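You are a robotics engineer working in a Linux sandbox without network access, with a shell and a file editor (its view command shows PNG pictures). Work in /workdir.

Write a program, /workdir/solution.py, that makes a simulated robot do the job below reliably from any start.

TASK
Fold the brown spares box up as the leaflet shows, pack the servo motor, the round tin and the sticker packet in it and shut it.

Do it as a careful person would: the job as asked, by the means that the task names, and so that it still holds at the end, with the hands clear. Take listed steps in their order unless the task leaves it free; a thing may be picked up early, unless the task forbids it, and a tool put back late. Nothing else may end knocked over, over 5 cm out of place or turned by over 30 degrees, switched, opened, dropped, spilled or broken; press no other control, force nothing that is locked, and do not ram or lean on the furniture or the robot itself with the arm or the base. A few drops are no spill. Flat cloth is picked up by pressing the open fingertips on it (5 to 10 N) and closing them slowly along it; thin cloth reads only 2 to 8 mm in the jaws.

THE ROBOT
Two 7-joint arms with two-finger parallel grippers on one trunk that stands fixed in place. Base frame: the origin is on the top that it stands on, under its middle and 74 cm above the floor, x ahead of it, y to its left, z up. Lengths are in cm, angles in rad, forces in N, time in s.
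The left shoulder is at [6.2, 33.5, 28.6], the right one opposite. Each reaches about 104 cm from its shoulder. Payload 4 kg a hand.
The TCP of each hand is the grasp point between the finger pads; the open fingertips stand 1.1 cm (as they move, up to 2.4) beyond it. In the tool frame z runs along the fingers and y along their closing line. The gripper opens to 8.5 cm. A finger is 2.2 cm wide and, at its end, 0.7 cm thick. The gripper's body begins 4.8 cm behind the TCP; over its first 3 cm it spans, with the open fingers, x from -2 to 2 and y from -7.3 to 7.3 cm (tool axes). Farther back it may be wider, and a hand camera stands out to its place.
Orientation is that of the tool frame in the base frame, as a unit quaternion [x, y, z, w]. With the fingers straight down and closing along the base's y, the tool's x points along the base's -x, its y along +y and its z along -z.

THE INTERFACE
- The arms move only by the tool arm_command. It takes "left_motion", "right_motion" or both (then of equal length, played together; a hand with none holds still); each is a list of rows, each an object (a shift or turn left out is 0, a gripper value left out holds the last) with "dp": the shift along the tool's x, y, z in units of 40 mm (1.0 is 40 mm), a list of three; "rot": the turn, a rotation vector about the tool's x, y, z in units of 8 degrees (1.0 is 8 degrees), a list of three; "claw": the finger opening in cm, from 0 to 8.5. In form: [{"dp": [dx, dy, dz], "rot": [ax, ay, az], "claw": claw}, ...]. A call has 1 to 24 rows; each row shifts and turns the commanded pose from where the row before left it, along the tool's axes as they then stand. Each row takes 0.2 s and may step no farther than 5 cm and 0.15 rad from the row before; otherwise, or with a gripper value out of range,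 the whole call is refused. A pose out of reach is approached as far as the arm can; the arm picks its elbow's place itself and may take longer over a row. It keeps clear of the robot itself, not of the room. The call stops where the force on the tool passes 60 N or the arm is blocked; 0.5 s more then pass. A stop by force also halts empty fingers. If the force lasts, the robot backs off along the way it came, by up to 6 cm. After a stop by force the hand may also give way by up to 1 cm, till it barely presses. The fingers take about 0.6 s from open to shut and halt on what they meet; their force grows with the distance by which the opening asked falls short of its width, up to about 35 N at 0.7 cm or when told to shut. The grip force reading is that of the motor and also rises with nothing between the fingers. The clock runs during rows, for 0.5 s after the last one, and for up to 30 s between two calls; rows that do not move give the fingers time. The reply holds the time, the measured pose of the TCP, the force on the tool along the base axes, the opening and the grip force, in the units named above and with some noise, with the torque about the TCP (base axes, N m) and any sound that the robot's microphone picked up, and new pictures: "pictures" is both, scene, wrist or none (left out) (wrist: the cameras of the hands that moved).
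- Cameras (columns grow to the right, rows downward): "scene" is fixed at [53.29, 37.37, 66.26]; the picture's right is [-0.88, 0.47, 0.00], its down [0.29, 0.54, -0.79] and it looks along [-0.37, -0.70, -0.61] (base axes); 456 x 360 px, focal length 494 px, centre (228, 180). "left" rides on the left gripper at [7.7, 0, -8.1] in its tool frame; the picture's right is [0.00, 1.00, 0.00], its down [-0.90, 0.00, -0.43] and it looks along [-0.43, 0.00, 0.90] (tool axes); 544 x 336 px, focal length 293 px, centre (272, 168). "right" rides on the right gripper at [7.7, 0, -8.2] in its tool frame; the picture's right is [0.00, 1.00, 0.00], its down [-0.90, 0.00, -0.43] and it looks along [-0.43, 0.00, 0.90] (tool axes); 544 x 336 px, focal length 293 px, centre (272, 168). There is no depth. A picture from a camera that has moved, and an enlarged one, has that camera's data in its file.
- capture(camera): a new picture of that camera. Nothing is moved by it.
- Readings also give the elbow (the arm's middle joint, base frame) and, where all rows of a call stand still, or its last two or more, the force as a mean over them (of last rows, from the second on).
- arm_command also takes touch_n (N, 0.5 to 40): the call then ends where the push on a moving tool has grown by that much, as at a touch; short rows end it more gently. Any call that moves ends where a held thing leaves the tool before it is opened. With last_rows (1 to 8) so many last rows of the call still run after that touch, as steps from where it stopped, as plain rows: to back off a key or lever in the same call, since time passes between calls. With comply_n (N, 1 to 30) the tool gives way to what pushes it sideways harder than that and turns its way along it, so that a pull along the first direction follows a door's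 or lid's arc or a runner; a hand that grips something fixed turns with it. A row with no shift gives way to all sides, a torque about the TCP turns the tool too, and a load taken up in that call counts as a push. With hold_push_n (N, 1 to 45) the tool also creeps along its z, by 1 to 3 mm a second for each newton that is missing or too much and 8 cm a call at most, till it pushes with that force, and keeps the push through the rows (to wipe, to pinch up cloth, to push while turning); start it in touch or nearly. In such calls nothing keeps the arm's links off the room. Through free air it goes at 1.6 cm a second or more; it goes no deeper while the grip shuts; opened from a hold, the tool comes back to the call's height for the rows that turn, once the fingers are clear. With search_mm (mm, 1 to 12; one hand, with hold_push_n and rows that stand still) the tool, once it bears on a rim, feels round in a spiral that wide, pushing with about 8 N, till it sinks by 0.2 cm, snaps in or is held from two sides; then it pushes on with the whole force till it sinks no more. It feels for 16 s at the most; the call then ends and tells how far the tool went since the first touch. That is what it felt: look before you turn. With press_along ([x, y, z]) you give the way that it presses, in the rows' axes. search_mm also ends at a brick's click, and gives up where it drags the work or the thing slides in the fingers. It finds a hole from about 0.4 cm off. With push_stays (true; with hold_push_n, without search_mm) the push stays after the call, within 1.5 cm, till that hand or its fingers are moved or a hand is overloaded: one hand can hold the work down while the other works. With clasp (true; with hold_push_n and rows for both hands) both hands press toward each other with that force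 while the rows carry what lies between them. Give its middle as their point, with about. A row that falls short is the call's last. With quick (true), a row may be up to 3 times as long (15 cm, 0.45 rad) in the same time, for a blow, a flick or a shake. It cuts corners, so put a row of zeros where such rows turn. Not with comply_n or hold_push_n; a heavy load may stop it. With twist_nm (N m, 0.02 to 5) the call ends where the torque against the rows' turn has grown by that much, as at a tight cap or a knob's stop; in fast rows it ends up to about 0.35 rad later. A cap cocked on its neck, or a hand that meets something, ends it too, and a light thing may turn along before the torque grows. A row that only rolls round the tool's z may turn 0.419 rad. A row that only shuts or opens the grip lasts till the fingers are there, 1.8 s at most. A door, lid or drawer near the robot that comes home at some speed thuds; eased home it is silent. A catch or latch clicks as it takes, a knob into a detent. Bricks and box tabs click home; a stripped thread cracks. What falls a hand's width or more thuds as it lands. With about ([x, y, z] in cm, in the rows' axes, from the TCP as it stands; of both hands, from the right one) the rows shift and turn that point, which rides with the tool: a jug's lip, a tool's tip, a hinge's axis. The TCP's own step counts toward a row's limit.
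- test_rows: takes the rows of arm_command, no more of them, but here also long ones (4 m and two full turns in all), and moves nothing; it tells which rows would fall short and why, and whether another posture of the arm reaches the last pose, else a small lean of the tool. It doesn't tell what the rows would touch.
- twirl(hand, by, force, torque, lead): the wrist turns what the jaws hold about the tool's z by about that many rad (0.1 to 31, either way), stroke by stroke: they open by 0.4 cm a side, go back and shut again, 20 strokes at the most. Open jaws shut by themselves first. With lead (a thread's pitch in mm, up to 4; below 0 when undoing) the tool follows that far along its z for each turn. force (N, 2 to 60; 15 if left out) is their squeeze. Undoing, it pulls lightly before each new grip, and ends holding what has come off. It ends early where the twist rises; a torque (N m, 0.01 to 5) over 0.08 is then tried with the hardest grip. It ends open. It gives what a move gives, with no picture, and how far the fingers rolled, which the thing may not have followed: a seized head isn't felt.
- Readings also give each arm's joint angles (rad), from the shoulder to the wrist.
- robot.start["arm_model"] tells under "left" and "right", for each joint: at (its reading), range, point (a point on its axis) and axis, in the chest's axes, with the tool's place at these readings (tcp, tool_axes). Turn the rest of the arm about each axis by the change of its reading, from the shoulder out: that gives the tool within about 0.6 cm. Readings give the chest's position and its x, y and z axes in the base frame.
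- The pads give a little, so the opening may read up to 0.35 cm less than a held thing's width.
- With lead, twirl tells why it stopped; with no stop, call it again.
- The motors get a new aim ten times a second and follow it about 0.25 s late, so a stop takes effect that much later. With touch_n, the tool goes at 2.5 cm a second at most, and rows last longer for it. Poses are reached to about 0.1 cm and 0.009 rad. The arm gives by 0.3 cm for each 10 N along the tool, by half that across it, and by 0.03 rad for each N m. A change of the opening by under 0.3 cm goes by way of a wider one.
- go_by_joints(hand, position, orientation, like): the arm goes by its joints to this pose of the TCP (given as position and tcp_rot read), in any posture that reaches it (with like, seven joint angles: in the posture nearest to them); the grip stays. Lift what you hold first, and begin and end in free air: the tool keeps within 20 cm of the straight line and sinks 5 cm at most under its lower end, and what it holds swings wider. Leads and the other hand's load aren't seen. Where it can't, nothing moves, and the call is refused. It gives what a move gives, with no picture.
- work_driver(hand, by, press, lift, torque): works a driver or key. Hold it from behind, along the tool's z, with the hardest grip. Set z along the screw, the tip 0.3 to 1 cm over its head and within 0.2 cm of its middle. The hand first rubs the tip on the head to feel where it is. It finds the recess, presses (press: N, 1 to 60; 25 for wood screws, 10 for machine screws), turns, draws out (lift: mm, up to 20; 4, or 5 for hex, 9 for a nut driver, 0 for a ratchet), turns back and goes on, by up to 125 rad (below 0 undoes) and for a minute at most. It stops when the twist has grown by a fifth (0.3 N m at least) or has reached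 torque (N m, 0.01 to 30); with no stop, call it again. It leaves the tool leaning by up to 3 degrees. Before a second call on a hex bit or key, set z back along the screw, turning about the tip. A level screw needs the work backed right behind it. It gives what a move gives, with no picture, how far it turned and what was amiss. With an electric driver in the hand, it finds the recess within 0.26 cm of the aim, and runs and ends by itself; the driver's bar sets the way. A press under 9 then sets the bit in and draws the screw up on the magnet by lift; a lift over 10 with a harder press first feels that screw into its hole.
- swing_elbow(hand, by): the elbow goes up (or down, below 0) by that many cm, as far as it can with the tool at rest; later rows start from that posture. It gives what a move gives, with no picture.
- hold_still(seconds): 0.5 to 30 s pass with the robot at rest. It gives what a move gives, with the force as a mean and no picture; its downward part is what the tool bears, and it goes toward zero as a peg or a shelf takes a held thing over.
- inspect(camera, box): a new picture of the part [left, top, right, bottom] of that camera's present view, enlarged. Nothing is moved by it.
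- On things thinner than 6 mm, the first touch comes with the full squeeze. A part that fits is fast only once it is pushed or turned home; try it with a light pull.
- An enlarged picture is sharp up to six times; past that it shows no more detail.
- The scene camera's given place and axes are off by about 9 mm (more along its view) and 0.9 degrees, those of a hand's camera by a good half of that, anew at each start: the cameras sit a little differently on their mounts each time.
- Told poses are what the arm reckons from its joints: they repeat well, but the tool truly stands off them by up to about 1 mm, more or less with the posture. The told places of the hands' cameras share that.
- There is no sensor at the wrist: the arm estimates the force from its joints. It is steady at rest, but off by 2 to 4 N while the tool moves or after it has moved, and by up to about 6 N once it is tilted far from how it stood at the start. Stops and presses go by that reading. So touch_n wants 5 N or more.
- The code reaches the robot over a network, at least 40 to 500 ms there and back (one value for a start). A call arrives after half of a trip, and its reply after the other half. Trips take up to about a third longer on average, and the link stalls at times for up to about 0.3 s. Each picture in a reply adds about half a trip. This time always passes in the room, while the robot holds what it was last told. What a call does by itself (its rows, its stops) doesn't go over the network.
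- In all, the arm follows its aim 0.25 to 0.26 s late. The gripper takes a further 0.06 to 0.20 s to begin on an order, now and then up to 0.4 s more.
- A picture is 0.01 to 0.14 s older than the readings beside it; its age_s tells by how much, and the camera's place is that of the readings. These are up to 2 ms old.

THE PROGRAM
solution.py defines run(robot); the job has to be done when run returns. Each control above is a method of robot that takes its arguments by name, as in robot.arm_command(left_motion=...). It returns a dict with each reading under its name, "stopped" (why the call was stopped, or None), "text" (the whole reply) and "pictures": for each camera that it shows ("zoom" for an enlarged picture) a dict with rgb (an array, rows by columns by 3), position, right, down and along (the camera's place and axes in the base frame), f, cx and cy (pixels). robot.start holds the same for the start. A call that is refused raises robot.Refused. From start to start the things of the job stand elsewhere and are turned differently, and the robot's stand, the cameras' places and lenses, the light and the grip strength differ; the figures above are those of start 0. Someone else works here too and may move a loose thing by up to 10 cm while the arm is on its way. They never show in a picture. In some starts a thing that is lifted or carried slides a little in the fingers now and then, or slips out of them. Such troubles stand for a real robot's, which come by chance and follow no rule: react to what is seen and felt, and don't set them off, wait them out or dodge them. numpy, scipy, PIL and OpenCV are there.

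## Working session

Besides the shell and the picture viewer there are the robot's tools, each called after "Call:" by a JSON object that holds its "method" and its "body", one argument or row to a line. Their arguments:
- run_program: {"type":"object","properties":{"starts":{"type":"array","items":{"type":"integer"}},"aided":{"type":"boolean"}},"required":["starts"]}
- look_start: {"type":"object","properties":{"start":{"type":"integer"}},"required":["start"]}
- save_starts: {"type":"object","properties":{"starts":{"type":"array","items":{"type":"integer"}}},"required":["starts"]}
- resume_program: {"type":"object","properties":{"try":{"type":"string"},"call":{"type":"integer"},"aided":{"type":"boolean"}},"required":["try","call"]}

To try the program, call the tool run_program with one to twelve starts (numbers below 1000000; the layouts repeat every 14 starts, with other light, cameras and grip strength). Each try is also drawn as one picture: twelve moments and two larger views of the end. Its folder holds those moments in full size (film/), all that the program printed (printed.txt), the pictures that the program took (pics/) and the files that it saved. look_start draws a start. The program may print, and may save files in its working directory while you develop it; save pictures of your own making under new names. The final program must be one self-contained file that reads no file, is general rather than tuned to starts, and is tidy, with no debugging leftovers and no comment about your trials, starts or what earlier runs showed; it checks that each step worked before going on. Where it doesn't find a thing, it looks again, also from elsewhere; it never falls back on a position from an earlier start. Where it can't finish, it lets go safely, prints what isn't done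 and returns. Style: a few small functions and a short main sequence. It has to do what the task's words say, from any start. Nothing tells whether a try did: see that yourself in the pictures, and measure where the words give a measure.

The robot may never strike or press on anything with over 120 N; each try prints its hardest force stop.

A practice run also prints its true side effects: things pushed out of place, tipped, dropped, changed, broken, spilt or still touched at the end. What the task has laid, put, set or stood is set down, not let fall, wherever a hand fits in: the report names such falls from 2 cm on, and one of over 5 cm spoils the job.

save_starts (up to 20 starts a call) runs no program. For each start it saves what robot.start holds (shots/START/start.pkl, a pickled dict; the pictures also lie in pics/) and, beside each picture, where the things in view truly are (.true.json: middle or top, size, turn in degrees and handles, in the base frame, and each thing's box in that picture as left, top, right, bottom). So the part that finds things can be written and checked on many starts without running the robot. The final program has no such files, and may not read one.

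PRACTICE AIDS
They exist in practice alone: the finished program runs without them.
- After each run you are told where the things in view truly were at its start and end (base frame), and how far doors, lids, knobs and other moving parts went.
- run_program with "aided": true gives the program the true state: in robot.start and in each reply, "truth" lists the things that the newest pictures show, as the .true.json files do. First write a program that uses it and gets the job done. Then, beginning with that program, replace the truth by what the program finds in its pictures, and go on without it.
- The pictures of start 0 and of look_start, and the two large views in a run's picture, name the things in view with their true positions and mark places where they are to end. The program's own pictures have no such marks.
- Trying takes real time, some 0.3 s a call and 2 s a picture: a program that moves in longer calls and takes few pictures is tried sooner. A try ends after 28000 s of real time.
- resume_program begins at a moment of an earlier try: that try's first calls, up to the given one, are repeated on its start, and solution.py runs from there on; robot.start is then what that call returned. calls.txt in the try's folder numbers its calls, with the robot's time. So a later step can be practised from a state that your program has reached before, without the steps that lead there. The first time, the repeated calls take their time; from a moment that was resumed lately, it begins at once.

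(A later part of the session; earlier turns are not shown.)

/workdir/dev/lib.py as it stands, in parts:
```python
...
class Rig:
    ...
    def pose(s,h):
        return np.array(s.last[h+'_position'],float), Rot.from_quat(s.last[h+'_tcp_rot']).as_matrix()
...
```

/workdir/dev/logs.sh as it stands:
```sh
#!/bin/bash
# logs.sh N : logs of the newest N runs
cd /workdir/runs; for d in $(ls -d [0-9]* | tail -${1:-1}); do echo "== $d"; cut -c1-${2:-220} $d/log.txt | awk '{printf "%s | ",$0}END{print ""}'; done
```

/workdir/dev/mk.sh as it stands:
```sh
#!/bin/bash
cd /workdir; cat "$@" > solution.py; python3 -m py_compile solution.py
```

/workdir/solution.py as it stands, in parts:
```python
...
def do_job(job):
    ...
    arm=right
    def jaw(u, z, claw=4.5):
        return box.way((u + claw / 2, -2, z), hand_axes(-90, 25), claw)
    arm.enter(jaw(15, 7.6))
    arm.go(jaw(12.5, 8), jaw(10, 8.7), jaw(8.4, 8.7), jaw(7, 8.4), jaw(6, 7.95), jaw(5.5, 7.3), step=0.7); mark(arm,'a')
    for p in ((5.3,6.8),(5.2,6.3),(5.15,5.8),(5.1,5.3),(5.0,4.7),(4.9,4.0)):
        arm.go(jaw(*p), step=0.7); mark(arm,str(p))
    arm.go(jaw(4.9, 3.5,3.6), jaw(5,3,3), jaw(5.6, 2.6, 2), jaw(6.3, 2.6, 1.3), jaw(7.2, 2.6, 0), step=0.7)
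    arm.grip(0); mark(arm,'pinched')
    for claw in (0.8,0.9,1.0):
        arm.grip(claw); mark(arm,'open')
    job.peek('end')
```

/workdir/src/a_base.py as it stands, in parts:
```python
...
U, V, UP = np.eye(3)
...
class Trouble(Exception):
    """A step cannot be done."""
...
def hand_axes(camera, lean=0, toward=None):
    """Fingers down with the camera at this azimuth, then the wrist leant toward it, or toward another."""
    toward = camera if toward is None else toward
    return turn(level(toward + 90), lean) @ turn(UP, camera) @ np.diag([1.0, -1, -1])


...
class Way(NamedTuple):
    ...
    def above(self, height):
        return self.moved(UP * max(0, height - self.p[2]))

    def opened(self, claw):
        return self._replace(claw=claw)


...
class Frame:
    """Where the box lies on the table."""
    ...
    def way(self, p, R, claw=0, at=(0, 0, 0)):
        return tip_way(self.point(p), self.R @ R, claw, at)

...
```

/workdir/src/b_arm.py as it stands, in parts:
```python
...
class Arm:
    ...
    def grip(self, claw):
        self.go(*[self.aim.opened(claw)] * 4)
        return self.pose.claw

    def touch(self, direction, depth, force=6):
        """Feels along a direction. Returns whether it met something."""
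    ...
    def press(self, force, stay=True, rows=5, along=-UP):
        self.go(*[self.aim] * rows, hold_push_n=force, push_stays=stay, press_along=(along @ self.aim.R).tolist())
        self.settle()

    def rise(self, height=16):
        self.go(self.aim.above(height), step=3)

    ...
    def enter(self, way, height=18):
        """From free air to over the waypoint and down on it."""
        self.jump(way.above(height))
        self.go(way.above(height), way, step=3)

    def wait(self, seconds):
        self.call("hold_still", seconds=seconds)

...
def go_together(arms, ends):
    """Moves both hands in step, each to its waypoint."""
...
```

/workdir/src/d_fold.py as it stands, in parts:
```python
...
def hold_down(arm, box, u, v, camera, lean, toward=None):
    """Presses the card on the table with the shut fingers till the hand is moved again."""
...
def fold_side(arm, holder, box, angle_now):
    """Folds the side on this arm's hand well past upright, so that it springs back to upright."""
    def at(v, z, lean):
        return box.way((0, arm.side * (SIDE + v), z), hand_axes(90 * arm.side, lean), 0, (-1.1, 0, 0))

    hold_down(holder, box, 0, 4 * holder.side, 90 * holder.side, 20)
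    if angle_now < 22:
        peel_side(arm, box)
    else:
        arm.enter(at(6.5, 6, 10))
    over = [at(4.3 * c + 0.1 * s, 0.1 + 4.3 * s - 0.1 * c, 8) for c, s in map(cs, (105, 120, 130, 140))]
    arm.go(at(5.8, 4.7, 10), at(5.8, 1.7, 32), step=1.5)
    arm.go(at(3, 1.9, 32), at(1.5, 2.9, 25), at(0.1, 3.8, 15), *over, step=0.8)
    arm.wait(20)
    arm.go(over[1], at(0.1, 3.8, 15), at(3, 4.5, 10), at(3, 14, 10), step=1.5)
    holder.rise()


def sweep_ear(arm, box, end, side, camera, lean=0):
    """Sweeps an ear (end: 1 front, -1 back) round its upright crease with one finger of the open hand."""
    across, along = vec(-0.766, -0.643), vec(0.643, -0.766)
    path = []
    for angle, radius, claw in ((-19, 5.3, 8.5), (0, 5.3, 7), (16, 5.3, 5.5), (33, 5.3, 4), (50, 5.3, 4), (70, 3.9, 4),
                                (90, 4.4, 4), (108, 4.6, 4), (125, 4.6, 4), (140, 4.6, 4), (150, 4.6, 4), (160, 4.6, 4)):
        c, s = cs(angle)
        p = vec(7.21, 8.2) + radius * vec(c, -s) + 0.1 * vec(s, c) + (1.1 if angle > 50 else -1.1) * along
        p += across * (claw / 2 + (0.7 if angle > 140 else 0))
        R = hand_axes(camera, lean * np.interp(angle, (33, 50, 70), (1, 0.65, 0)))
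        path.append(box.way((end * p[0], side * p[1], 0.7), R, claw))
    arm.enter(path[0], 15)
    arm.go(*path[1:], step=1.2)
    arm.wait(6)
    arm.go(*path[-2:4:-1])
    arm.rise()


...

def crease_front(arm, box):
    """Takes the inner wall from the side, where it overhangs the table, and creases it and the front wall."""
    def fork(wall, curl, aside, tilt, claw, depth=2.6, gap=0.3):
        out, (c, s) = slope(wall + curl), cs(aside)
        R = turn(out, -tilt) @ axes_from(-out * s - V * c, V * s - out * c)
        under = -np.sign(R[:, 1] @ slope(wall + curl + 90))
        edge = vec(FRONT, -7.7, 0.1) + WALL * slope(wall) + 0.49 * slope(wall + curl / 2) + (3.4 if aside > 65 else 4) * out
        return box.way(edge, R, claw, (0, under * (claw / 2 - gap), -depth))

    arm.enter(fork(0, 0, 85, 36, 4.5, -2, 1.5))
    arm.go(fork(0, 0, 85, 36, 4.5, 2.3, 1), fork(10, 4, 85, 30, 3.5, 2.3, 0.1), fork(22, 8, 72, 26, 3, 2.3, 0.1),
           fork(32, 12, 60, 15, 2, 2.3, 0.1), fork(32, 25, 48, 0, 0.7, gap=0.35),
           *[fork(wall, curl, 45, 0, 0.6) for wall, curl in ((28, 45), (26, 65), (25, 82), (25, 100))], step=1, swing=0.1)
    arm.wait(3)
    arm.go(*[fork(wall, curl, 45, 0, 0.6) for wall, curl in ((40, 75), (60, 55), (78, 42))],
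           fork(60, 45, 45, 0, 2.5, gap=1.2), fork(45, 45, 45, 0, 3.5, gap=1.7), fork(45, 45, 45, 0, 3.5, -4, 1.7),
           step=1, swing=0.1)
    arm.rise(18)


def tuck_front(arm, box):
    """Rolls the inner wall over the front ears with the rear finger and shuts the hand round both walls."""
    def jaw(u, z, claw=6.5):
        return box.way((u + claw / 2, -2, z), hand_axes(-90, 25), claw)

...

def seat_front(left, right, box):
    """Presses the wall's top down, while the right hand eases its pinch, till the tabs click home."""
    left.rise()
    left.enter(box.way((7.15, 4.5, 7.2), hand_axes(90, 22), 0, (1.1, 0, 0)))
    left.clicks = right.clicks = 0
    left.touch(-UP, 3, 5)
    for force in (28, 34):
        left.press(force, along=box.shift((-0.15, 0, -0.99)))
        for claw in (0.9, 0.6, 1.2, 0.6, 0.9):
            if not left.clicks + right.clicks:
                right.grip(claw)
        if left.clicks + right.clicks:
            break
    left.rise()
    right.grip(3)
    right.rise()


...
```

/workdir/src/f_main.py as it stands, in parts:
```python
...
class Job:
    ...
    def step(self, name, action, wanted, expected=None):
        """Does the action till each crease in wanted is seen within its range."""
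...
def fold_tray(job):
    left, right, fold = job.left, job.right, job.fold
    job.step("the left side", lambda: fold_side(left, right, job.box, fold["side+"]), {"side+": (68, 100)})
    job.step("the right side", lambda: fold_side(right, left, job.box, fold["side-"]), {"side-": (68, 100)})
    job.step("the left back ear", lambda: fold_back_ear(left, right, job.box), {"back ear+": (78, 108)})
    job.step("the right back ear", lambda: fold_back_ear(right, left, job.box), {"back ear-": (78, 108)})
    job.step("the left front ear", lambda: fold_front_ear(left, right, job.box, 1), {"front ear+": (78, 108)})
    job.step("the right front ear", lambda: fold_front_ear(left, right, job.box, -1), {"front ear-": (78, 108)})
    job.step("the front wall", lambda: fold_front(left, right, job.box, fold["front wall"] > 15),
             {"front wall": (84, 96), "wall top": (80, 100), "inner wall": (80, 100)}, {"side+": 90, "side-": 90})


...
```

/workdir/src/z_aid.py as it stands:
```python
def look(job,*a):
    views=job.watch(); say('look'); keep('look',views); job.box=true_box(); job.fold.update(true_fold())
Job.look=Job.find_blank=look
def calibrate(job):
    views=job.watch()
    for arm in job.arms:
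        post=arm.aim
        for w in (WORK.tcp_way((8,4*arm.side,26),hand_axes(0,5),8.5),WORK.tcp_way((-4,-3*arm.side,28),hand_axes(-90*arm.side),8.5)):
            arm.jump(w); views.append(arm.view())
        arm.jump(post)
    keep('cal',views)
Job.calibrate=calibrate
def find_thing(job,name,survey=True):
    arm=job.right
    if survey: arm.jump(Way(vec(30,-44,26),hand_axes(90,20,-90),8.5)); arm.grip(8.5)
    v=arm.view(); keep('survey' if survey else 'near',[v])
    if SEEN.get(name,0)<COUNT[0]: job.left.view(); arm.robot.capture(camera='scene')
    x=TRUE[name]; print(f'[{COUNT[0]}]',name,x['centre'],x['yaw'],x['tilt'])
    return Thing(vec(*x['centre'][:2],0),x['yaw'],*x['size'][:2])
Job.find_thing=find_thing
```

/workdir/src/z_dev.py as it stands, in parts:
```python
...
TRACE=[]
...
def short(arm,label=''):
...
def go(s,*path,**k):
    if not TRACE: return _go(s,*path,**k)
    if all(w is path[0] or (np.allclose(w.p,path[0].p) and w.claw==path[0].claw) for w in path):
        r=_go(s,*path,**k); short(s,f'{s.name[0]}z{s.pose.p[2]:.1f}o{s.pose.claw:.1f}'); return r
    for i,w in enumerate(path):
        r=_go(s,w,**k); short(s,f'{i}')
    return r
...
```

Call:
{"method": "resume_program", "body": {
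  "try": "034_start5",
  "call": 161,
  "aided": true
}}

```text
start 5: the program ran to its end; ended at 526 s after 40 calls; force stops 0; side effects: spares is still touched; spares inner is still touched; picture: runs/037_start5/film.png
truly, at the start (base frame, cm): brown spares box middle [26.9, -21.1, 0.1], turned 82.0 degrees; servo motor middle [38.7, -40.2, 1.0], turned 166.0 degrees; brown spares box inside top [26.7, -21.1, 0.2], turned 82.0 degrees; round tin middle [30.8, -41.7, 1.0], turned 123.0 degrees; sticker packet middle [21.2, -39.7, 0.9], turned 115.0 degrees; brown spares box right front ear middle [38.4, -11.8, 0.1], turned to -0.0 degrees (shut 90.0, open 0.0); brown spares box right side middle [28.3, -10.4, 0.1], turned to -0.0 degrees (shut 90.0, open 0.0); brown spares box front wall middle [36.9, -22.4, 0.1], turned to -0.0 degrees (shut 90.0, open 0.0); brown spares box wall top middle [39.8, -22.8, 0.1], turned to -0.0 degrees (shut 90.0, open 0.0); brown spares box right back ear middle [18.3, -9.1, 0.1], turned to 0.0 degrees (shut 90.0, open 0.0); brown spares box inner wall middle [42.6, -23.2, 0.1], turned to -0.0 degrees (shut 90.0, open 0.0); brown spares box left front ear middle [35.5, -33.1, 0.1], turned to -0.0 degrees (shut 90.0, open 0.0); brown spares box back wall middle [16.8, -19.7, 0.1], turned to -0.0 degrees (shut 90.0, open 0.0); brown spares box left side middle [25.4, -31.7, 0.1], turned to -0.0 degrees (shut 90.0, open 0.0); brown spares box right lid wing middle [8.1, -8.6, 0.1], turned to 0.0 degrees (shut 90.0, open 0.0)
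truly, at the end (base frame, cm): brown spares box middle [35.2, -17.4, 0.1], turned 89.0 degrees; servo motor middle [38.7, -40.2, 1.0], turned 166.0 degrees; brown spares box inside top [35.1, -17.4, 0.2], turned 89.0 degrees; sticker packet middle [21.2, -39.7, 0.9], turned 115.0 degrees; brown spares box left front ear middle [42.4, -22.8, 2.8], turned to 89.8 degrees (shut 90.0, open 0.0); brown spares box wall top middle [42.4, -17.5, 5.6], turned to 47.2 degrees (shut 90.0, open 0.0); brown spares box inner wall middle [42.0, -17.5, 3.1], turned to 125.6 degrees (shut 90.0, open 0.0); brown spares box front wall middle [42.6, -17.5, 2.8], turned to 90.3 degrees (shut 90.0, open 0.0); brown spares box right back ear middle [28.2, -12.0, 2.8], turned to 92.8 degrees (shut 90.0, open 0.0); brown spares box left back ear middle [28.1, -22.7, 2.8], turned to 94.3 degrees (shut 90.0, open 0.0); brown spares box back wall middle [25.1, -17.3, 0.1], turned to 0.1 degrees (shut 90.0, open 0.0); brown spares box left side middle [35.1, -25.6, 2.8], turned to 88.1 degrees (shut 90.0, open 0.0); brown spares box right side middle [35.3, -9.3, 2.8], turned to 88.1 degrees (shut 90.0, open 0.0); brown spares box lid middle [15.3, -17.2, 0.1], turned to -0.1 degrees (shut 90.0, open 0.0); brown spares box right lid wing middle [15.1, -7.4, 0.1], turned to 0.1 degrees (shut 90.0, open 0.0); brown spares box lid flap middle [6.0, -17.1, 0.1], turned to 0.0 degrees (shut 90.0, open 0.0)
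truly, parts that move: brown spares box right front ear turns from 90 (shut) to 0 (open) degrees: -0 at the start, -0 to 107.8 on the way, 89.8 at the end; brown spares box right side turns from 90 (shut) to 0 (open) degrees: -0 at the start, -0 to 89.7 on the way, 88.1 at the end; brown spares box front wall turns from 90 (shut) to 0 (open) degrees: -0 at the start, -0 to 90.5 on the way, 90.3 at the end; brown spares box wall top turns from 90 (shut) to 0 (open) degrees: -0 at the start, -0 to 53.8 on the way, 47.2 at the end; brown spares box right back ear turns from 90 (shut) to 0 (open) degrees: 0 at the start, 0 to 92.8 on the way, 92.8 at the end; brown spares box inner wall turns from 90 (shut) to 0 (open) degrees: -0 at the start, -0 to 126.3 on the way, 125.6 at the end; brown spares box left front ear turns from 90 (shut) to 0 (open) degrees: -0 at the start, -0 to 105.4 on the way, 89.8 at the end; brown spares box back wall turns from 90 (shut) to 0 (open) degrees: -0 at the start, -0 to 0.1 on the way, 0.1 at the end
```

```bash
cd /workdir; dev/logs.sh 1
```

```text
== 037_start5
a z9.3 o4.48 S+=78 S-=78 FE+=95 FE-=93 BE+=93 BE-=94 FW=80 WT=14 IW=70 x=35.2 y=-17.4 az=-1.0 F[4. 4. 2.] | (5.3, 6.8) z8.9 o4.52 FE-=95 FW=82 IW=73 F[2. 2. 6.] | (5.2, 6.3) z8.7 o4.56 FE+=100 FE-=98 FW=84 IW=75 F[-2.  0. 15.] | (5.15, 5.8) z8.4 o4.64 S+=84 S-=84 FE+=104 FE-=102 IW=84 F[-6. -1. 21.] | (5.1, 5.3) z7.7 o4.60 S+=90 S-=89 FE+=100 FE-=98 WT=16 IW=98 F[-2.  3.  8.] | (5.0, 4.7) z6.7 o4.52 FE+=94 FE-=92 FW=87 IW=107  | (4.9, 4.0) z6.0 o4.52 S+=87 FE+=89 FE-=89 IW=118  | pinched z4.8 o0.61 FW=90 WT=54 IW=126  | open z4.7 o0.84 WT=50  | open z4.7 o0.84  | open z4.7 o1.03 WT=47  | [40] end [ 35.2 -17.4  -0.8]  | 
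```

```bash
cd /workdir; python3 - <<'E'
import re
s=open('src/d_fold.py').read()
s=s.replace("map(cs, (105, 120, 130, 140))","map(cs, (105, 120, 132, 144, 154))")
old=s[s.index("    def jaw(u, z, claw=6.5):"):s.index("def seat_front")]
new='''    def jaw(u, z, claw=4.5):
        return box.way((u + claw / 2, -2, z), hand_axes(-90, 25), claw)

    arm.enter(jaw(15, 7.6))
    arm.go(jaw(12.5, 8), jaw(10, 8.7), jaw(8.5, 8.7), jaw(7.1, 8.4), jaw(6.1, 7.95), jaw(5.5, 7.3), jaw(5.2, 6.3),
           jaw(5.1, 5.3), jaw(4.9, 4), jaw(4.9, 3.5, 3.6), jaw(5, 3, 3), jaw(5.6, 2.4, 2), jaw(6.3, 2.1, 1.3),
           jaw(7.3, 2.1, 0), step=0.6)
    arm.grip(0)


'''
s=s.replace(old,new)
open('src/d_fold.py','w').write(s)
E
cat > src/z_x.py <<'E'
def mark(arm,label):
    TRACE[:]=['right','left']; short(arm,f'{label} z{arm.pose.p[2]:.1f} o{arm.pose.claw:.2f}'); TRACE[:]=[]
def fold_front(left, right, box, creased):
    if creased: raise Trouble('second')
    hold_down(left, box, -4.5, 0.5, 180, 14, 150)
    crease_front(right, box); mark(right,'creased')
    tuck_front(right, box); mark(right,'tucked')
    if right.pose.claw>1: raise Trouble('tuck')
    left.rise()
    left.enter(box.way((7.25, 4.5, 7.2), hand_axes(90, 22), 0, (1.1, 0, 0)))
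    left.clicks = right.clicks = 0
    left.touch(-UP, 3, 5); mark(left,'touch')
    for force in (20, 30):
        left.press(force); mark(left,f'press{force}')
        for claw in (0.9, 0.6, 1.3, 0.6, 0.9):
            if not left.clicks + right.clicks:
                right.grip(claw); mark(right,'grip')
        if left.clicks + right.clicks:
            break
    left.rise()
    right.grip(3)
    right.rise()
E
dev/mk.sh src/[a-f]_*.py src/z_dev.py src/z_aid.py src/z_x.py
```

```text
(no output)
```

Call:
{"method": "run_program", "body": {
  "starts": [0,5],
  "aided": true
}}

```text
start 0: the program ran to its end; ended at 500 s after 167 calls; force stops 0; side effects: none; picture: runs/038_start0/film.png
truly, at the start (base frame, cm): brown spares box middle [29.2, -21.8, 0.1], turned 103.0 degrees; servo motor middle [27.0, -43.4, 1.0], turned 102.0 degrees; brown spares box inside top [29.0, -21.9, 0.2], turned 103.0 degrees; round tin middle [38.1, -45.8, 1.0], turned -90.0 degrees; sticker packet middle [18.7, -44.9, 0.9], turned 147.0 degrees; brown spares box right front ear middle [36.7, -9.1, 0.1], turned to -0.0 degrees (shut 90.0, open 0.0); brown spares box inner wall middle [44.6, -18.3, 0.1], turned to -0.0 degrees (shut 90.0, open 0.0); brown spares box wall top middle [41.8, -18.9, 0.1], turned to -0.0 degrees (shut 90.0, open 0.0); brown spares box left front ear middle [41.4, -30.0, 0.1], turned to -0.0 degrees (shut 90.0, open 0.0); brown spares box front wall middle [39.0, -19.6, 0.1], turned to -0.0 degrees (shut 90.0, open 0.0); brown spares box left side middle [31.5, -32.3, 0.1], turned to -0.0 degrees (shut 90.0, open 0.0); brown spares box right side middle [26.8, -11.3, 0.1], turned to -0.0 degrees (shut 90.0, open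 0.0); brown spares box left back ear middle [21.7, -34.5, 0.1], turned to 0.0 degrees (shut 90.0, open 0.0)
truly, at the end (base frame, cm): brown spares box middle [35.1, -18.2, 0.2], turned 87.0 degrees; servo motor middle [27.0, -43.4, 1.0], turned 102.0 degrees; brown spares box inside top [35.0, -18.2, 0.3], turned 87.0 degrees; round tin middle [38.1, -45.8, 1.0], turned -90.0 degrees; sticker packet middle [18.7, -44.9, 0.9], turned 147.0 degrees; brown spares box right back ear middle [28.4, -9.4, 3.9], turned to 93.2 degrees (shut 90.0, open 0.0); brown spares box left side middle [34.7, -26.8, 2.8], turned to 78.6 degrees (shut 90.0, open 0.0); brown spares box left back ear middle [27.7, -23.7, 3.2], turned to 92.4 degrees (shut 90.0, open 0.0); brown spares box right side middle [35.6, -8.0, 1.8], turned to 36.9 degrees (shut 90.0, open 0.0); brown spares box left front ear middle [44.6, -28.2, 2.6], turned to -20.0 degrees (shut 90.0, open 0.0); brown spares box right front ear middle [45.7, -8.2, 1.4], turned to -10.3 degrees (shut 90.0, open 0.0); brown spares box back wall middle [25.0, -17.7, 0.1], turned to 0.5 degrees (shut 90.0, open 0.0); brown spares box left lid wing middle [14.4, -27.1, 0.1], turned to 0.1 degrees (shut 90.0, open 0.0); brown spares box right lid wing middle [15.4, -7.5, 0.1], turned to 0.2 degrees (shut 90.0, open 0.0); brown spares box front wall middle [45.2, -18.7, 0.2], turned to -0.5 degrees (shut 90.0, open 0.0); red t-shirt middle [22.5, 24.8, 2.6], its own corners (two of the hem, then the upper outer ends) [[28.0, 27.1, 0.6], [25.4, 22.4, 0.2], [21.6, 28.1, 0.1], [22.6, 10.2, 0.7]], the middle of its top edge [18.5, 21.0, 0.2], 20% lying open
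truly, parts that move: brown spares box right front ear turns from 90 (shut) to 0 (open) degrees: -0 at the start, -29.7 to 0.1 on the way, -10.3 at the end; brown spares box inner wall turns from 90 (shut) to 0 (open) degrees: -0 at the start, -0 to -0 on the way, -0 at the end; brown spares box wall top turns from 90 (shut) to 0 (open) degrees: -0 at the start, -0 to -0 on the way, -0 at the end; brown spares box left front ear turns from 90 (shut) to 0 (open) degrees: -0 at the start, -40.1 to -0 on the way, -20 at the end; brown spares box front wall turns from 90 (shut) to 0 (open) degrees: -0 at the start, -0.5 to 0.1 on the way, -0.5 at the end; brown spares box left side turns from 90 (shut) to 0 (open) degrees: -0 at the start, -0 to 152.6 on the way, 78.6 at the end; brown spares box right side turns from 90 (shut) to 0 (open) degrees: -0 at the start, -0 to 150.4 on the way, 36.9 at the end; brown spares box left back ear turns from 90 (shut) to 0 (open) degrees: 0 at the start, -40 to 157.9 on the way, 92.4 at the end

start 5: the program ran to its end; ended at 505 s after 167 calls; force stops 0; side effects: none; picture: runs/038_start5/film.png
truly, at the start (base frame, cm): brown spares box middle [26.9, -21.1, 0.1], turned 82.0 degrees; servo motor middle [38.7, -40.2, 1.0], turned 166.0 degrees; brown spares box inside top [26.7, -21.1, 0.2], turned 82.0 degrees; round tin middle [30.8, -41.7, 1.0], turned 123.0 degrees; sticker packet middle [21.2, -39.7, 0.9], turned 115.0 degrees; brown spares box right front ear middle [38.4, -11.8, 0.1], turned to -0.0 degrees (shut 90.0, open 0.0); brown spares box right side middle [28.3, -10.4, 0.1], turned to -0.0 degrees (shut 90.0, open 0.0); brown spares box front wall middle [36.9, -22.4, 0.1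], turned to -0.0 degrees (shut 90.0, open 0.0); brown spares box wall top middle [39.8, -22.8, 0.1], turned to -0.0 degrees (shut 90.0, open 0.0); brown spares box right back ear middle [18.3, -9.1, 0.1], turned to 0.0 degrees (shut 90.0, open 0.0); brown spares box inner wall middle [42.6, -23.2, 0.1], turned to -0.0 degrees (shut 90.0, open 0.0); brown spares box left front ear middle [35.5, -33.1, 0.1], turned to -0.0 degrees (shut 90.0, open 0.0); brown spares box back wall middle [16.8, -19.7, 0.1], turned to -0.0 degrees (shut 90.0, open 0.0); brown spares box left side middle [25.4, -31.7, 0.1], turned to -0.0 degrees (shut 90.0, open 0.0); brown spares box right lid wing middle [8.1, -8.6, 0.1], turned to 0.0 degrees (shut 90.0, open 0.0)
truly, at the end (base frame, cm): brown spares box middle [34.5, -18.4, 0.2], turned 85.0 degrees; servo motor middle [38.7, -40.2, 1.0], turned 166.0 degrees; brown spares box inside top [34.4, -18.4, 0.3], turned 85.0 degrees; round tin middle [30.8, -41.7, 1.0], turned 123.0 degrees; sticker packet middle [21.2, -39.7, 0.9], turned 115.0 degrees; brown spares box left side middle [33.7, -27.0, 2.8], turned to 78.3 degrees (shut 90.0, open 0.0); brown spares box right back ear middle [28.3, -9.1, 3.9], turned to 93.5 degrees (shut 90.0, open 0.0); brown spares box left back ear middle [26.9, -23.6, 3.3], turned to 93.4 degrees (shut 90.0, open 0.0); brown spares box right side middle [35.5, -8.2, 1.7], turned to 34.2 degrees (shut 90.0, open 0.0); brown spares box left front ear middle [43.5, -28.9, 2.7], turned to -20.0 degrees (shut 90.0, open 0.0); brown spares box right front ear middle [45.6, -8.9, 1.4], turned to -10.0 degrees (shut 90.0, open 0.0); brown spares box right lid wing middle [15.3, -6.8, 0.1], turned to 0.1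 degrees (shut 90.0, open 0.0); brown spares box back wall middle [24.4, -17.5, 0.1], turned to 0.7 degrees (shut 90.0, open 0.0); brown spares box left lid wing middle [13.5, -26.3, 0.1], turned to 0.1 degrees (shut 90.0, open 0.0); brown spares box front wall middle [44.6, -19.4, 0.3], turned to -0.9 degrees (shut 90.0, open 0.0); brown spares box wall top middle [47.5, -19.7, 0.3], turned to -0.0 degrees (shut 90.0, open 0.0)
truly, parts that move: brown spares box right front ear turns from 90 (shut) to 0 (open) degrees: -0 at the start, -30.8 to -0 on the way, -10 at the end; brown spares box right side turns from 90 (shut) to 0 (open) degrees: -0 at the start, -0 to 150.7 on the way, 34.2 at the end; brown spares box front wall turns from 90 (shut) to 0 (open) degrees: -0 at the start, -1.1 to 0.1 on the way, -0.9 at the end; brown spares box wall top turns from 90 (shut) to 0 (open) degrees: -0 at the start, -0 to -0 on the way, -0 at the end; brown spares box right back ear turns from 90 (shut) to 0 (open) degrees: 0 at the start, -30.7 to 159.5 on the way, 93.5 at the end; brown spares box inner wall turns from 90 (shut) to 0 (open) degrees: -0 at the start, -0 to -0 on the way, -0 at the end; brown spares box left front ear turns from 90 (shut) to 0 (open) degrees: -0 at the start, -40.2 to -0 on the way, -20 at the end; brown spares box back wall turns from 90 (shut) to 0 (open) degrees: -0 at the start, -0 to 3 on the way, 0.7 at the end
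```

```bash
cd /workdir; dev/logs.sh 2
```

```text
== 038_start0
[8] look [ 29.2 -21.8  12.9]  | [14] lost | [19] look [ 35.2 -16.4   4.8]  | [25] lost | [30] look [ 35.1 -16.3   1.9]  | [62] look [ 35.1 -16.4   1.8] S+=90 FE+=-14 BE+=-14  | [82] look [ 35.2 -16.4   2. ] S-=91 FE-=-20 BE-=-20  | [99] look [ 35.3 -16.4   2. ] S+=78 BE+=94  | [116] look [ 35.3 -16.5   1.9] S-=79 BE-=93  | [133] look [ 35.  -18.   -2.9] S+=37 FE+=-9  | [150] look [ 35.1 -18.1  -2.9]  | [167] look [ 35.1 -18.2  -2.9] tilt 1 | Not done: the left front ear would not fold | 
== 038_start5
[8] look [ 26.9 -21.1  -7.9]  | [14] lost | [19] look [ 34.2 -18.1  -3.1]  | [25] lost | [30] look [ 34.6 -16.8  -1.1]  | [62] look [ 34.6 -16.9  -1.1] S+=90 FE+=-15 BE+=-15  | [82] look [ 34.7 -16.9  -1.2] S-=91 FE-=-20 BE-=-20  | [99] look [ 34.7 -16.9  -1.1] S+=78 BE+=94  | [116] look [ 34.8 -17.   -1.7] S-=78 BE-=94  | [133] look [ 34.5 -18.3  -5.8] S+=34 FE+=-11 tilt 1 | [150] look [ 34.5 -18.4  -5.4] tilt 1 | [167] look [ 34.5 -18.4  -5.2] tilt 1 | Not done: the left front ear would not fold | 
```

```bash
cd /workdir; python3 - <<'E'
s=open('src/d_fold.py').read()
s=s.replace("(105, 120, 132, 144, 154)","(105, 120, 130, 140, 148)")
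s=s.replace("((-19, 5.3, 8.5), (0, 5.3, 7),","((-31, 5.3, 8.5), (-15, 5.3, 8), (0, 5.3, 7),")
s=s.replace("arm.go(*path[-2:4:-1])","arm.go(*path[-2:5:-1])")
s=s.replace('''def crease_front(''','''def straighten_sides(arms, box):
    """Pushes the sides, which the sweeps have splayed, upright from both hands at once."""
    def beside(arm, v):
        return box.way((1.5, arm.side * v, 4), hand_axes(90 * arm.side, 20), 0, (-1.1, 0, 0))

    for arm in arms:
        arm.enter(beside(arm, 11))
    go_together(arms, [beside(arm, 9) for arm in arms])
    go_together(arms, [beside(arm, 8) for arm in arms])
    arms[0].wait(2)
    go_together(arms, [beside(arm, 11) for arm in arms])
    go_together(arms, [beside(arm, 13).above(16) for arm in arms])


def crease_front(''')
open('src/d_fold.py','w').write(s)
s=open('src/f_main.py').read()
s=s.replace('''    job.step("the front wall",''','''    job.step("the sides", lambda: straighten_sides(job.arms, job.box), {"side+": (80, 95), "side-": (80, 95)})
    job.step("the front wall",''')
open('src/f_main.py','w').write(s)
E
dev/mk.sh src/[a-f]_*.py src/z_dev.py src/z_aid.py src/z_x.py
```

```text
(no output)
```

Call:
{"method": "run_program", "body": {
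  "starts": [0,5],
  "aided": true
}}

```text
start 0: the program ran to its end; ended at 599 s after 239 calls; force stops 0; side effects: none; picture: runs/039_start0/film.png
truly, at the start (base frame, cm): brown spares box middle [29.2, -21.8, 0.1], turned 103.0 degrees; servo motor middle [27.0, -43.4, 1.0], turned 102.0 degrees; brown spares box inside top [29.0, -21.9, 0.2], turned 103.0 degrees; round tin middle [38.1, -45.8, 1.0], turned -90.0 degrees; sticker packet middle [18.7, -44.9, 0.9], turned 147.0 degrees; brown spares box right front ear middle [36.7, -9.1, 0.1], turned to -0.0 degrees (shut 90.0, open 0.0); brown spares box inner wall middle [44.6, -18.3, 0.1], turned to -0.0 degrees (shut 90.0, open 0.0); brown spares box wall top middle [41.8, -18.9, 0.1], turned to -0.0 degrees (shut 90.0, open 0.0); brown spares box left front ear middle [41.4, -30.0, 0.1], turned to -0.0 degrees (shut 90.0, open 0.0); brown spares box front wall middle [39.0, -19.6, 0.1], turned to -0.0 degrees (shut 90.0, open 0.0); brown spares box left side middle [31.5, -32.3, 0.1], turned to -0.0 degrees (shut 90.0, open 0.0); brown spares box right side middle [26.8, -11.3, 0.1], turned to -0.0 degrees (shut 90.0, open 0.0); brown spares box left back ear middle [21.7, -34.5, 0.1], turned to 0.0 degrees (shut 90.0, open 0.0)
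truly, at the end (base frame, cm): brown spares box middle [35.1, -17.5, 0.1], turned 95.0 degrees; servo motor middle [27.0, -43.4, 1.0], turned 102.0 degrees; brown spares box inside top [35.0, -17.5, 0.2], turned 95.0 degrees; round tin middle [38.1, -45.8, 1.0], turned -90.0 degrees; sticker packet middle [18.7, -44.9, 0.9], turned 147.0 degrees; brown spares box left side middle [35.8, -25.6, 2.8], turned to 88.8 degrees (shut 90.0, open 0.0); brown spares box left back ear middle [28.5, -23.4, 2.8], turned to 93.8 degrees (shut 90.0, open 0.0); brown spares box right side middle [34.4, -9.3, 2.8], turned to 88.9 degrees (shut 90.0, open 0.0); brown spares box right back ear middle [27.6, -12.7, 2.8], turned to 93.1 degrees (shut 90.0, open 0.0); brown spares box wall top middle [42.3, -16.9, 5.5], turned to 76.5 degrees (shut 90.0, open 0.0); brown spares box left lid wing middle [15.8, -28.9, 0.1], turned to 0.1 degrees (shut 90.0, open 0.0); brown spares box inner wall middle [42.0, -16.9, 2.9], turned to 102.5 degrees (shut 90.0, open 0.0); brown spares box back wall middle [25.0, -18.3, 0.1], turned to -0.0 degrees (shut 90.0, open 0.0); brown spares box front wall middle [42.6, -16.8, 2.8], turned to 89.6 degrees (shut 90.0, open 0.0); brown spares box right lid wing middle [14.1, -9.4, 0.1], turned to 0.1 degrees (shut 90.0, open 0.0); red t-shirt middle [22.5, 24.8, 2.6], its own corners (two of the hem, then the upper outer ends) [[28.0, 27.1, 0.6], [25.4, 22.4, 0.2], [21.6, 28.1, 0.1], [22.6, 10.2, 0.7]], the middle of its top edge [18.5, 21.0, 0.2], 20% lying open
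truly, parts that move: brown spares box right front ear turns from 90 (shut) to 0 (open) degrees: -0 at the start, -18.2 to 161.2 on the way, 89.6 at the end; brown spares box inner wall turns from 90 (shut) to 0 (open) degrees: -0 at the start, -0 to 127.1 on the way, 102.5 at the end; brown spares box wall top turns from 90 (shut) to 0 (open) degrees: -0 at the start, -0 to 85.4 on the way, 76.5 at the end; brown spares box left front ear turns from 90 (shut) to 0 (open) degrees: -0 at the start, -22 to 159.1 on the way, 89.6 at the end; brown spares box front wall turns from 90 (shut) to 0 (open) degrees: -0 at the start, -0.1 to 90.5 on the way, 89.6 at the end; brown spares box left side turns from 90 (shut) to 0 (open) degrees: -0 at the start, -0 to 146.9 on the way, 88.8 at the end; brown spares box right side turns from 90 (shut) to 0 (open) degrees: -0 at the start, -0 to 145.6 on the way, 88.9 at the end; brown spares box left back ear turns from 90 (shut) to 0 (open) degrees: 0 at the start, -22 to 159.7 on the way, 93.8 at the end

start 5: the program ran to its end; ended at 282 s after 100 calls; force stops 0; side effects: none; picture: runs/039_start5/film.png
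truly, at the start (base frame, cm): brown spares box middle [26.9, -21.1, 0.1], turned 82.0 degrees; servo motor middle [38.7, -40.2, 1.0], turned 166.0 degrees; brown spares box inside top [26.7, -21.1, 0.2], turned 82.0 degrees; round tin middle [30.8, -41.7, 1.0], turned 123.0 degrees; sticker packet middle [21.2, -39.7, 0.9], turned 115.0 degrees; brown spares box right front ear middle [38.4, -11.8, 0.1], turned to -0.0 degrees (shut 90.0, open 0.0); brown spares box right side middle [28.3, -10.4, 0.1], turned to -0.0 degrees (shut 90.0, open 0.0); brown spares box front wall middle [36.9, -22.4, 0.1], turned to -0.0 degrees (shut 90.0, open 0.0); brown spares box wall top middle [39.8, -22.8, 0.1], turned to -0.0 degrees (shut 90.0, open 0.0); brown spares box right back ear middle [18.3, -9.1, 0.1], turned to 0.0 degrees (shut 90.0, open 0.0); brown spares box inner wall middle [42.6, -23.2, 0.1], turned to -0.0 degrees (shut 90.0, open 0.0); brown spares box left front ear middle [35.5, -33.1, 0.1], turned to -0.0 degrees (shut 90.0, open 0.0); brown spares box back wall middle [16.8, -19.7, 0.1], turned to -0.0 degrees (shut 90.0, open 0.0); brown spares box left side middle [25.4, -31.7, 0.1], turned to -0.0 degrees (shut 90.0, open 0.0); brown spares box right lid wing middle [8.1, -8.6, 0.1], turned to 0.0 degrees (shut 90.0, open 0.0)
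truly, at the end (base frame, cm): brown spares box middle [34.6, -17.0, 0.1], turned 88.0 degrees; servo motor middle [38.7, -40.2, 1.0], turned 166.0 degrees; brown spares box inside top [34.5, -17.0, 0.2], turned 88.0 degrees; round tin middle [30.8, -41.7, 1.0], turned 123.0 degrees; sticker packet middle [21.2, -39.7, 0.9], turned 115.0 degrees; brown spares box left side middle [34.3, -25.2, 2.8], turned to 87.8 degrees (shut 90.0, open 0.0); brown spares box right side middle [34.9, -8.4, 2.7], turned to 78.4 degrees (shut 90.0, open 0.0); brown spares box left back ear middle [24.2, -25.3, 2.7], turned to -9.7 degrees (shut 90.0, open 0.0); brown spares box right back ear middle [27.8, -10.9, 3.2], turned to 93.0 degrees (shut 90.0, open 0.0); brown spares box left front ear middle [44.3, -26.1, 2.7], turned to -9.7 degrees (shut 90.0, open 0.0); brown spares box right front ear middle [45.1, -8.5, 2.6], turned to -7.0 degrees (shut 90.0, open 0.0); brown spares box right lid wing middle [14.8, -6.4, 0.1], turned to 0.1 degrees (shut 90.0, open 0.0); brown spares box left lid wing middle [14.0, -26.0, 0.1], turned to 0.1 degrees (shut 90.0, open 0.0); brown spares box back wall middle [24.5, -16.6, 0.1], turned to -0.0 degrees (shut 90.0, open 0.0); brown spares box front wall middle [44.7, -17.5, 0.1], turned to 0.0 degrees (shut 90.0, open 0.0); brown spares box wall top middle [47.6, -17.6, 0.1], turned to -0.0 degrees (shut 90.0, open 0.0)
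truly, parts that move: brown spares box right front ear turns from 90 (shut) to 0 (open) degrees: -0 at the start, -18.4 to -0 on the way, -7 at the end; brown spares box right side turns from 90 (shut) to 0 (open) degrees: -0 at the start, -0.1 to 145.7 on the way, 78.4 at the end; brown spares box front wall turns from 90 (shut) to 0 (open) degrees: -0 at the start, -0.1 to -0 on the way, 0 at the end; brown spares box wall top turns from 90 (shut) to 0 (open) degrees: -0 at the start, -0 to -0 on the way, -0 at the end; brown spares box right back ear turns from 90 (shut) to 0 (open) degrees: 0 at the start, -18.3 to 158 on the way, 93 at the end; brown spares box inner wall turns from 90 (shut) to 0 (open) degrees: -0 at the start, -0 to -0 on the way, -0 at the end; brown spares box left front ear turns from 90 (shut) to 0 (open) degrees: -0 at the start, -22.9 to -0 on the way, -9.7 at the end; brown spares box back wall turns from 90 (shut) to 0 (open) degrees: -0 at the start, -0 to 0.1 on the way, -0 at the end
```

```bash
cd /workdir; dev/logs.sh 2
```

```text
== 039_start0
[8] look [ 29.2 -21.8  12.9]  | [14] lost | [19] look [ 35.1 -16.8   3.1]  | [25] lost | [30] look [ 34.9 -16.5   1.2]  | [62] look [ 34.9 -16.6   1.2] S+=87 FE+=-7 BE+=-7  | [82] look [ 35.  -16.6   1.3] S-=88 FE-=-9 BE-=-9  | [99] look [ 35.1 -16.6   1.7] S+=78 BE+=93  | [116] look [ 35.2 -16.7   1.2] S-=78 BE-=94  | [133] look [ 35.2 -16.8   1.2] FE+=95  | [150] look [ 35.2 -16.9   1.1] FE-=94  | [165] look [ 35.1 -16.9   1.1] S+=88 S-=89  | creased z18.1 o3.47 FW=35 WT=7 IW=42 x=35.3 y=-17.1 az=1.0  | [182] lost | tucked z4.3 o0.61 S+=89 FE+=90 FE-=90 FW=90 WT=54 IW=126 F[ 3. -5.  1.] | touch z8.3 o0.00 x=34.9 tilt=1.0  | press20 z7.6 o0.00 az=2.0 F[ 2. -2. 13.] | grip z4.3 o0.99 WT=62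 IW=117 tilt=0.0  | grip z4.3 o0.72 WT=69 IW=111  | grip z4.3 o1.31 WT=73 IW=105  | [205] lost | grip z4.3 o0.67 WT=84 IW=97 az=3.0 F[-7. -1.  1.] | grip z4.3 o0.88  | press30 z7.4 o0.00 IW=94 tilt=1.0 F[-2.  4. 30.] | grip z4.3 o0.88  | grip z4.3 o0.67 WT=85  | grip z4.3 o1.31  | [224] lost | grip z4.2 o0.72 y=-17.3  | grip z4.2 o0.91 BW=-2 F[-5. -2.  1.] | [239] look [ 35.1 -17.5   5. ] WT=76 IW=102 BW=-0  | Not done: second | 
== 039_start5
[8] look [ 26.9 -21.1  -7.9]  | [14] lost | [19] look [ 33.9 -18.1  -5. ]  | [25] lost | [30] look [ 34.4 -17.   -2. ]  | [62] look [ 34.5 -17.1  -2.2] S+=87 FE+=-7 BE+=-7  | [82] look [ 34.5 -17.1  -2.2] S-=88 FE-=-10 BE-=-10  | [99] look [ 34.6 -17.   -2.2] S+=78 BE+=93  | Not done: it found no way there; nothing moved | 
```

```bash
cd /workdir; sed -n 176,196p runs/039_start0/calls.txt | tr '\n' ';'; echo; sed -n 1,60p dev/dry.py
```

```text
176 516.5 s arm_command;177 516.8 s capture;178 517.2 s capture;179 520.0 s go_by_joints;180 521.5 s arm_command;181 527.0 s arm_command;182 530.0 s arm_command;183 531.0 s arm_command;184 532.5 s arm_command;185 532.7 s capture;186 533.1 s capture;187 535.0 s arm_command;188 546.9 s go_by_joints;189 548.5 s arm_command;190 551.1 s arm_command;191 551.3 s capture;192 551.7 s capture;193 553.5 s arm_command;194 553.8 s capture;195 554.2 s capture;196 556.0 s arm_command;
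# dry run of solution.py on a kinematic model: reports reach and arm-to-arm clearance
import sys; sys.path.insert(0,'/workdir/dev')
import os; os.chdir('/tmp')
import kin, numpy as np
from scipy.spatial.transform import Rotation as Rot
import glob
src=''.join(open(f).read() for f in sorted(glob.glob('/workdir/src/[a-f]_*.py')))
G={}; exec(src,G); globals().update({k:v for k,v in G.items() if not k.startswith('__')})
import traceback
class Fake:
    Refused=KeyError
    def __init__(s):
        s.q={'left':np.array([0.75,0.13,0,1.85,-0.23,1,-2.21]),'right':np.array([-0.36,-0.05,0,2.04,-0.26,1.26,-1.12])}; s.o={'left':8.5,'right':8.5}; s.log={}
    def reply(s,stopped=None):
        r={'text':'click click','stopped':stopped}
        for h in s.q:
            p,R,_,_=kin.fk(h,s.q[h]); r[h+'_position']=p; r[h+'_tcp_rot']=Rot.from_matrix(R).as_quat(); r[h+'_opening']=max(s.o[h],0.2)
        return r
    def body(s,h):
        p,R,pts,_=kin.fk(h,s.q[h]); a=kin.spheres(p,R,s.o[h]); b=kin.arm_spheres(pts); return np.vstack([a[0],b[0]]),np.r_[a[1],b[1]]
    def check(s,h,e=0):
        fs=[f for f in traceback.extract_stack() if f.filename=='<string>']; k=' '.join(f'{f.name}:{f.lineno}' for f in fs if f.name not in('go','run','call','jump','enter','<lambda>','step','do_job','rise','touch','press','grip'))
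        c=kin.clear(s.body('left'),s.body('right')); pole=kin.clear(s.body(h),kin.POLE); lim=(np.minimum(s.q[h]-kin.M[h]['range'][:,0],kin.M[h]['range'][:,1]-s.q[h])).min()
        o=s.log.setdefault(k+' '+h[0],[99,99,0,9]); o[0]=min(o[0],c); o[1]=min(o[1],pole); o[2]=max(o[2],e); o[3]=min(o[3],lim)
    def hold_still(s,**k): return s.reply()
    def go_by_joints(s,hand,position,orientation,like):
        q,e,_=kin.ik(hand,np.array(position),Rot.from_quat(orientation).as_matrix(),like); q0=s.q[hand]
        for t in np.linspace(0,1,9): s.q[hand]=q0+(q-q0)*t; s.check(hand,e)
        return s.reply()
    def arm_command(s,touch_n=None,**k):
        for h in s.q:
            rows=k.get(h+'_motion') or []
            if touch_n: rows=rows[:len(rows)//2]
            p,R,_,_=kin.fk(h,s.q[h])
            for r in rows:
                assert np.linalg.norm(r['dp'])*4<=5 and np.radians(np.linalg.norm(r['rot'])*8)<=0.15
                p=p+R@np.array(r['dp'])*4; R=R@Rot.from_rotvec(np.radians(np.array(r['rot'])*8)).as_matrix(); s.o[h]=r['claw']
                s.q[h],e,_=kin.track(h,s.q[h],[(p,R)],0.15)[-1]; s.check(h,e)
        return s.reply('touch' if touch_n else None)
    def show(s):
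        for k,o in s.log.items():
            if o[0]<4.5 or o[1]<4 or o[2]>0.2 or o[3]<0.08: print(k,'arms %.1f pole %.1f err %.1f lim %.2f'%tuple(o))
Arm.view=lambda s:None
if __name__=='__main__':
    f=Fake(); job=Job(f)
    Job.look=lambda s,*a:s.watch(); Job.peek=lambda *a:None
    fold_tray(job); fold_lid(job); job.box=Frame(WORK.pose[0]+1.6,-16.3,0); shut_lid(job.left,job.right,job.box,32); job.watch()
    f.show()
```

```bash
cd /workdir; python3 dev/dry.py; cat > src/z_x.py <<'E'
def mark(arm,label):
    TRACE[:]=['right','left']; short(arm,f'{label} z{arm.pose.p[2]:.2f} o{arm.pose.claw:.2f}'); TRACE[:]=[]
def do_job(job):
    left,right=job.arms
    box=Frame(35.1,-16.9,1.1)
    right.aim=right.aim.opened(0)
    left.rise(); mark(right,'free')
    left.enter(box.way((7.2, 4.5, 7.2), hand_axes(0), 0))
    left.clicks = right.clicks = 0
    left.touch(-UP, 3, 5); mark(left,'touch')
    right.grip(0.8); mark(right,'grip')
    for force in (15, 25, 35, 44):
        left.press(force); mark(left,f'press{force}')
        for claw in (0.6, 0.9):
            if not left.clicks + right.clicks:
                right.grip(claw); mark(right,'grip')
        if left.clicks + right.clicks:
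            break
    left.rise()
    right.grip(3)
    right.rise()
    job.look()
E
dev/mk.sh src/[a-f]_*.py src/z_dev.py src/z_aid.py src/z_x.py
```

```text
fold_tray:670 fold_side:345 l arms 2.9 pole 17.2 err 0.0 lim 0.32
fold_tray:670 fold_side:347 l arms 3.8 pole 17.4 err 0.0 lim 0.62
fold_tray:671 fold_side:345 r arms 2.9 pole 23.1 err 0.0 lim 0.18
fold_tray:671 fold_side:347 r arms 3.8 pole 23.3 err 0.0 lim 0.18
fold_tray:672 fold_back_ear:371 sweep_ear:363 l arms 3.6 pole 11.9 err 0.0 lim 0.71
fold_tray:672 fold_back_ear:371 sweep_ear:365 l arms 3.7 pole 12.2 err 0.0 lim 0.92
fold_tray:672 fold_back_ear:371 sweep_ear:366 l arms 3.4 pole 12.2 err 0.0 lim 0.94
fold_tray:672 fold_back_ear:372 r arms 3.4 pole 23.4 err 0.0 lim 0.51
fold_tray:673 fold_back_ear:370 hold_down:300 l arms 14.5 pole 21.2 err 0.0 lim 0.03
fold_tray:673 fold_back_ear:371 sweep_ear:363 r arms 3.6 pole 21.3 err 0.0 lim 0.05
fold_tray:673 fold_back_ear:371 sweep_ear:365 r arms 3.7 pole 21.3 err 0.0 lim 0.05
fold_tray:673 fold_back_ear:371 sweep_ear:366 r arms 8.9 pole 19.9 err 0.0 lim 0.06
fold_tray:674 fold_front_ear:376 hold_down:300 l arms 10.6 pole 3.8 err 0.0 lim 0.68
fold_tray:674 fold_front_ear:376 hold_down:301 l arms 10.7 pole 3.7 err 0.0 lim 0.75
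fold_tray:674 fold_front_ear:376 hold_down:303 l arms 10.7 pole 3.8 err 0.0 lim 0.75
fold_tray:674 fold_front_ear:377 sweep_ear:363 r arms 4.0 pole 23.3 err 0.0 lim 0.41
fold_tray:674 fold_front_ear:377 sweep_ear:365 r arms 4.3 pole 23.3 err 0.0 lim 0.41
fold_tray:675 fold_front_ear:376 hold_down:300 l arms 10.6 pole 3.8 err 0.0 lim 0.68
fold_tray:675 fold_front_ear:376 hold_down:301 l arms 10.7 pole 3.7 err 0.0 lim 0.75
fold_tray:675 fold_front_ear:376 hold_down:303 l arms 10.7 pole 3.8 err 0.0 lim 0.75
fold_tray:675 fold_front_ear:377 sweep_ear:363 r arms 4.1 pole 23.4 err 0.0 lim 0.29
fold_tray:675 fold_front_ear:377 sweep_ear:365 r arms 4.3 pole 23.4 err 0.0 lim 0.31
fold_tray:677 fold_front:449 tuck_front:421 r arms 3.3 pole 23.4 err 0.0 lim 0.36
fold_tray:677 fold_front:449 tuck_front:424 r arms 4.2 pole 23.4 err 0.0 lim 0.38
fold_tray:677 fold_front:450 seat_front:429 l arms 4.2 pole 10.9 err 0.0 lim 0.84
fold_tray:677 fold_front:450 seat_front:430 l arms 4.1 pole 12.0 err 0.0 lim 0.86
fold_tray:677 fold_front:450 seat_front:440 l arms 4.2 pole 21.3 err 0.0 lim 0.87
fold_tray:677 fold_front:450 seat_front:441 r arms 4.2 pole 23.4 err 0.0 lim 0.38
fold_tray:677 fold_front:450 seat_front:442 r arms 3.5 pole 23.4 err 0.0 lim 0.40
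fold_tray:677 watch:644 r arms 3.5 pole 23.3 err 0.0 lim 0.48
shut_lid:560 l arms 3.0 pole 18.8 err 0.0 lim 0.77
shut_lid:564 r arms 6.8 pole 23.4 err 0.0 lim 0.02
shut_lid:565 r arms 4.3 pole 17.1 err 0.0 lim 0.04
shut_lid:566 l arms 4.4 pole 22.1 err 0.0 lim 0.70
shut_lid:569 l arms 3.6 pole 19.1 err 0.0 lim 0.76
shut_lid:572 l arms 3.7 pole 18.3 err 0.0 lim 0.88
shut_lid:573 r arms 6.4 pole 17.1 err 0.0 lim 0.05
```

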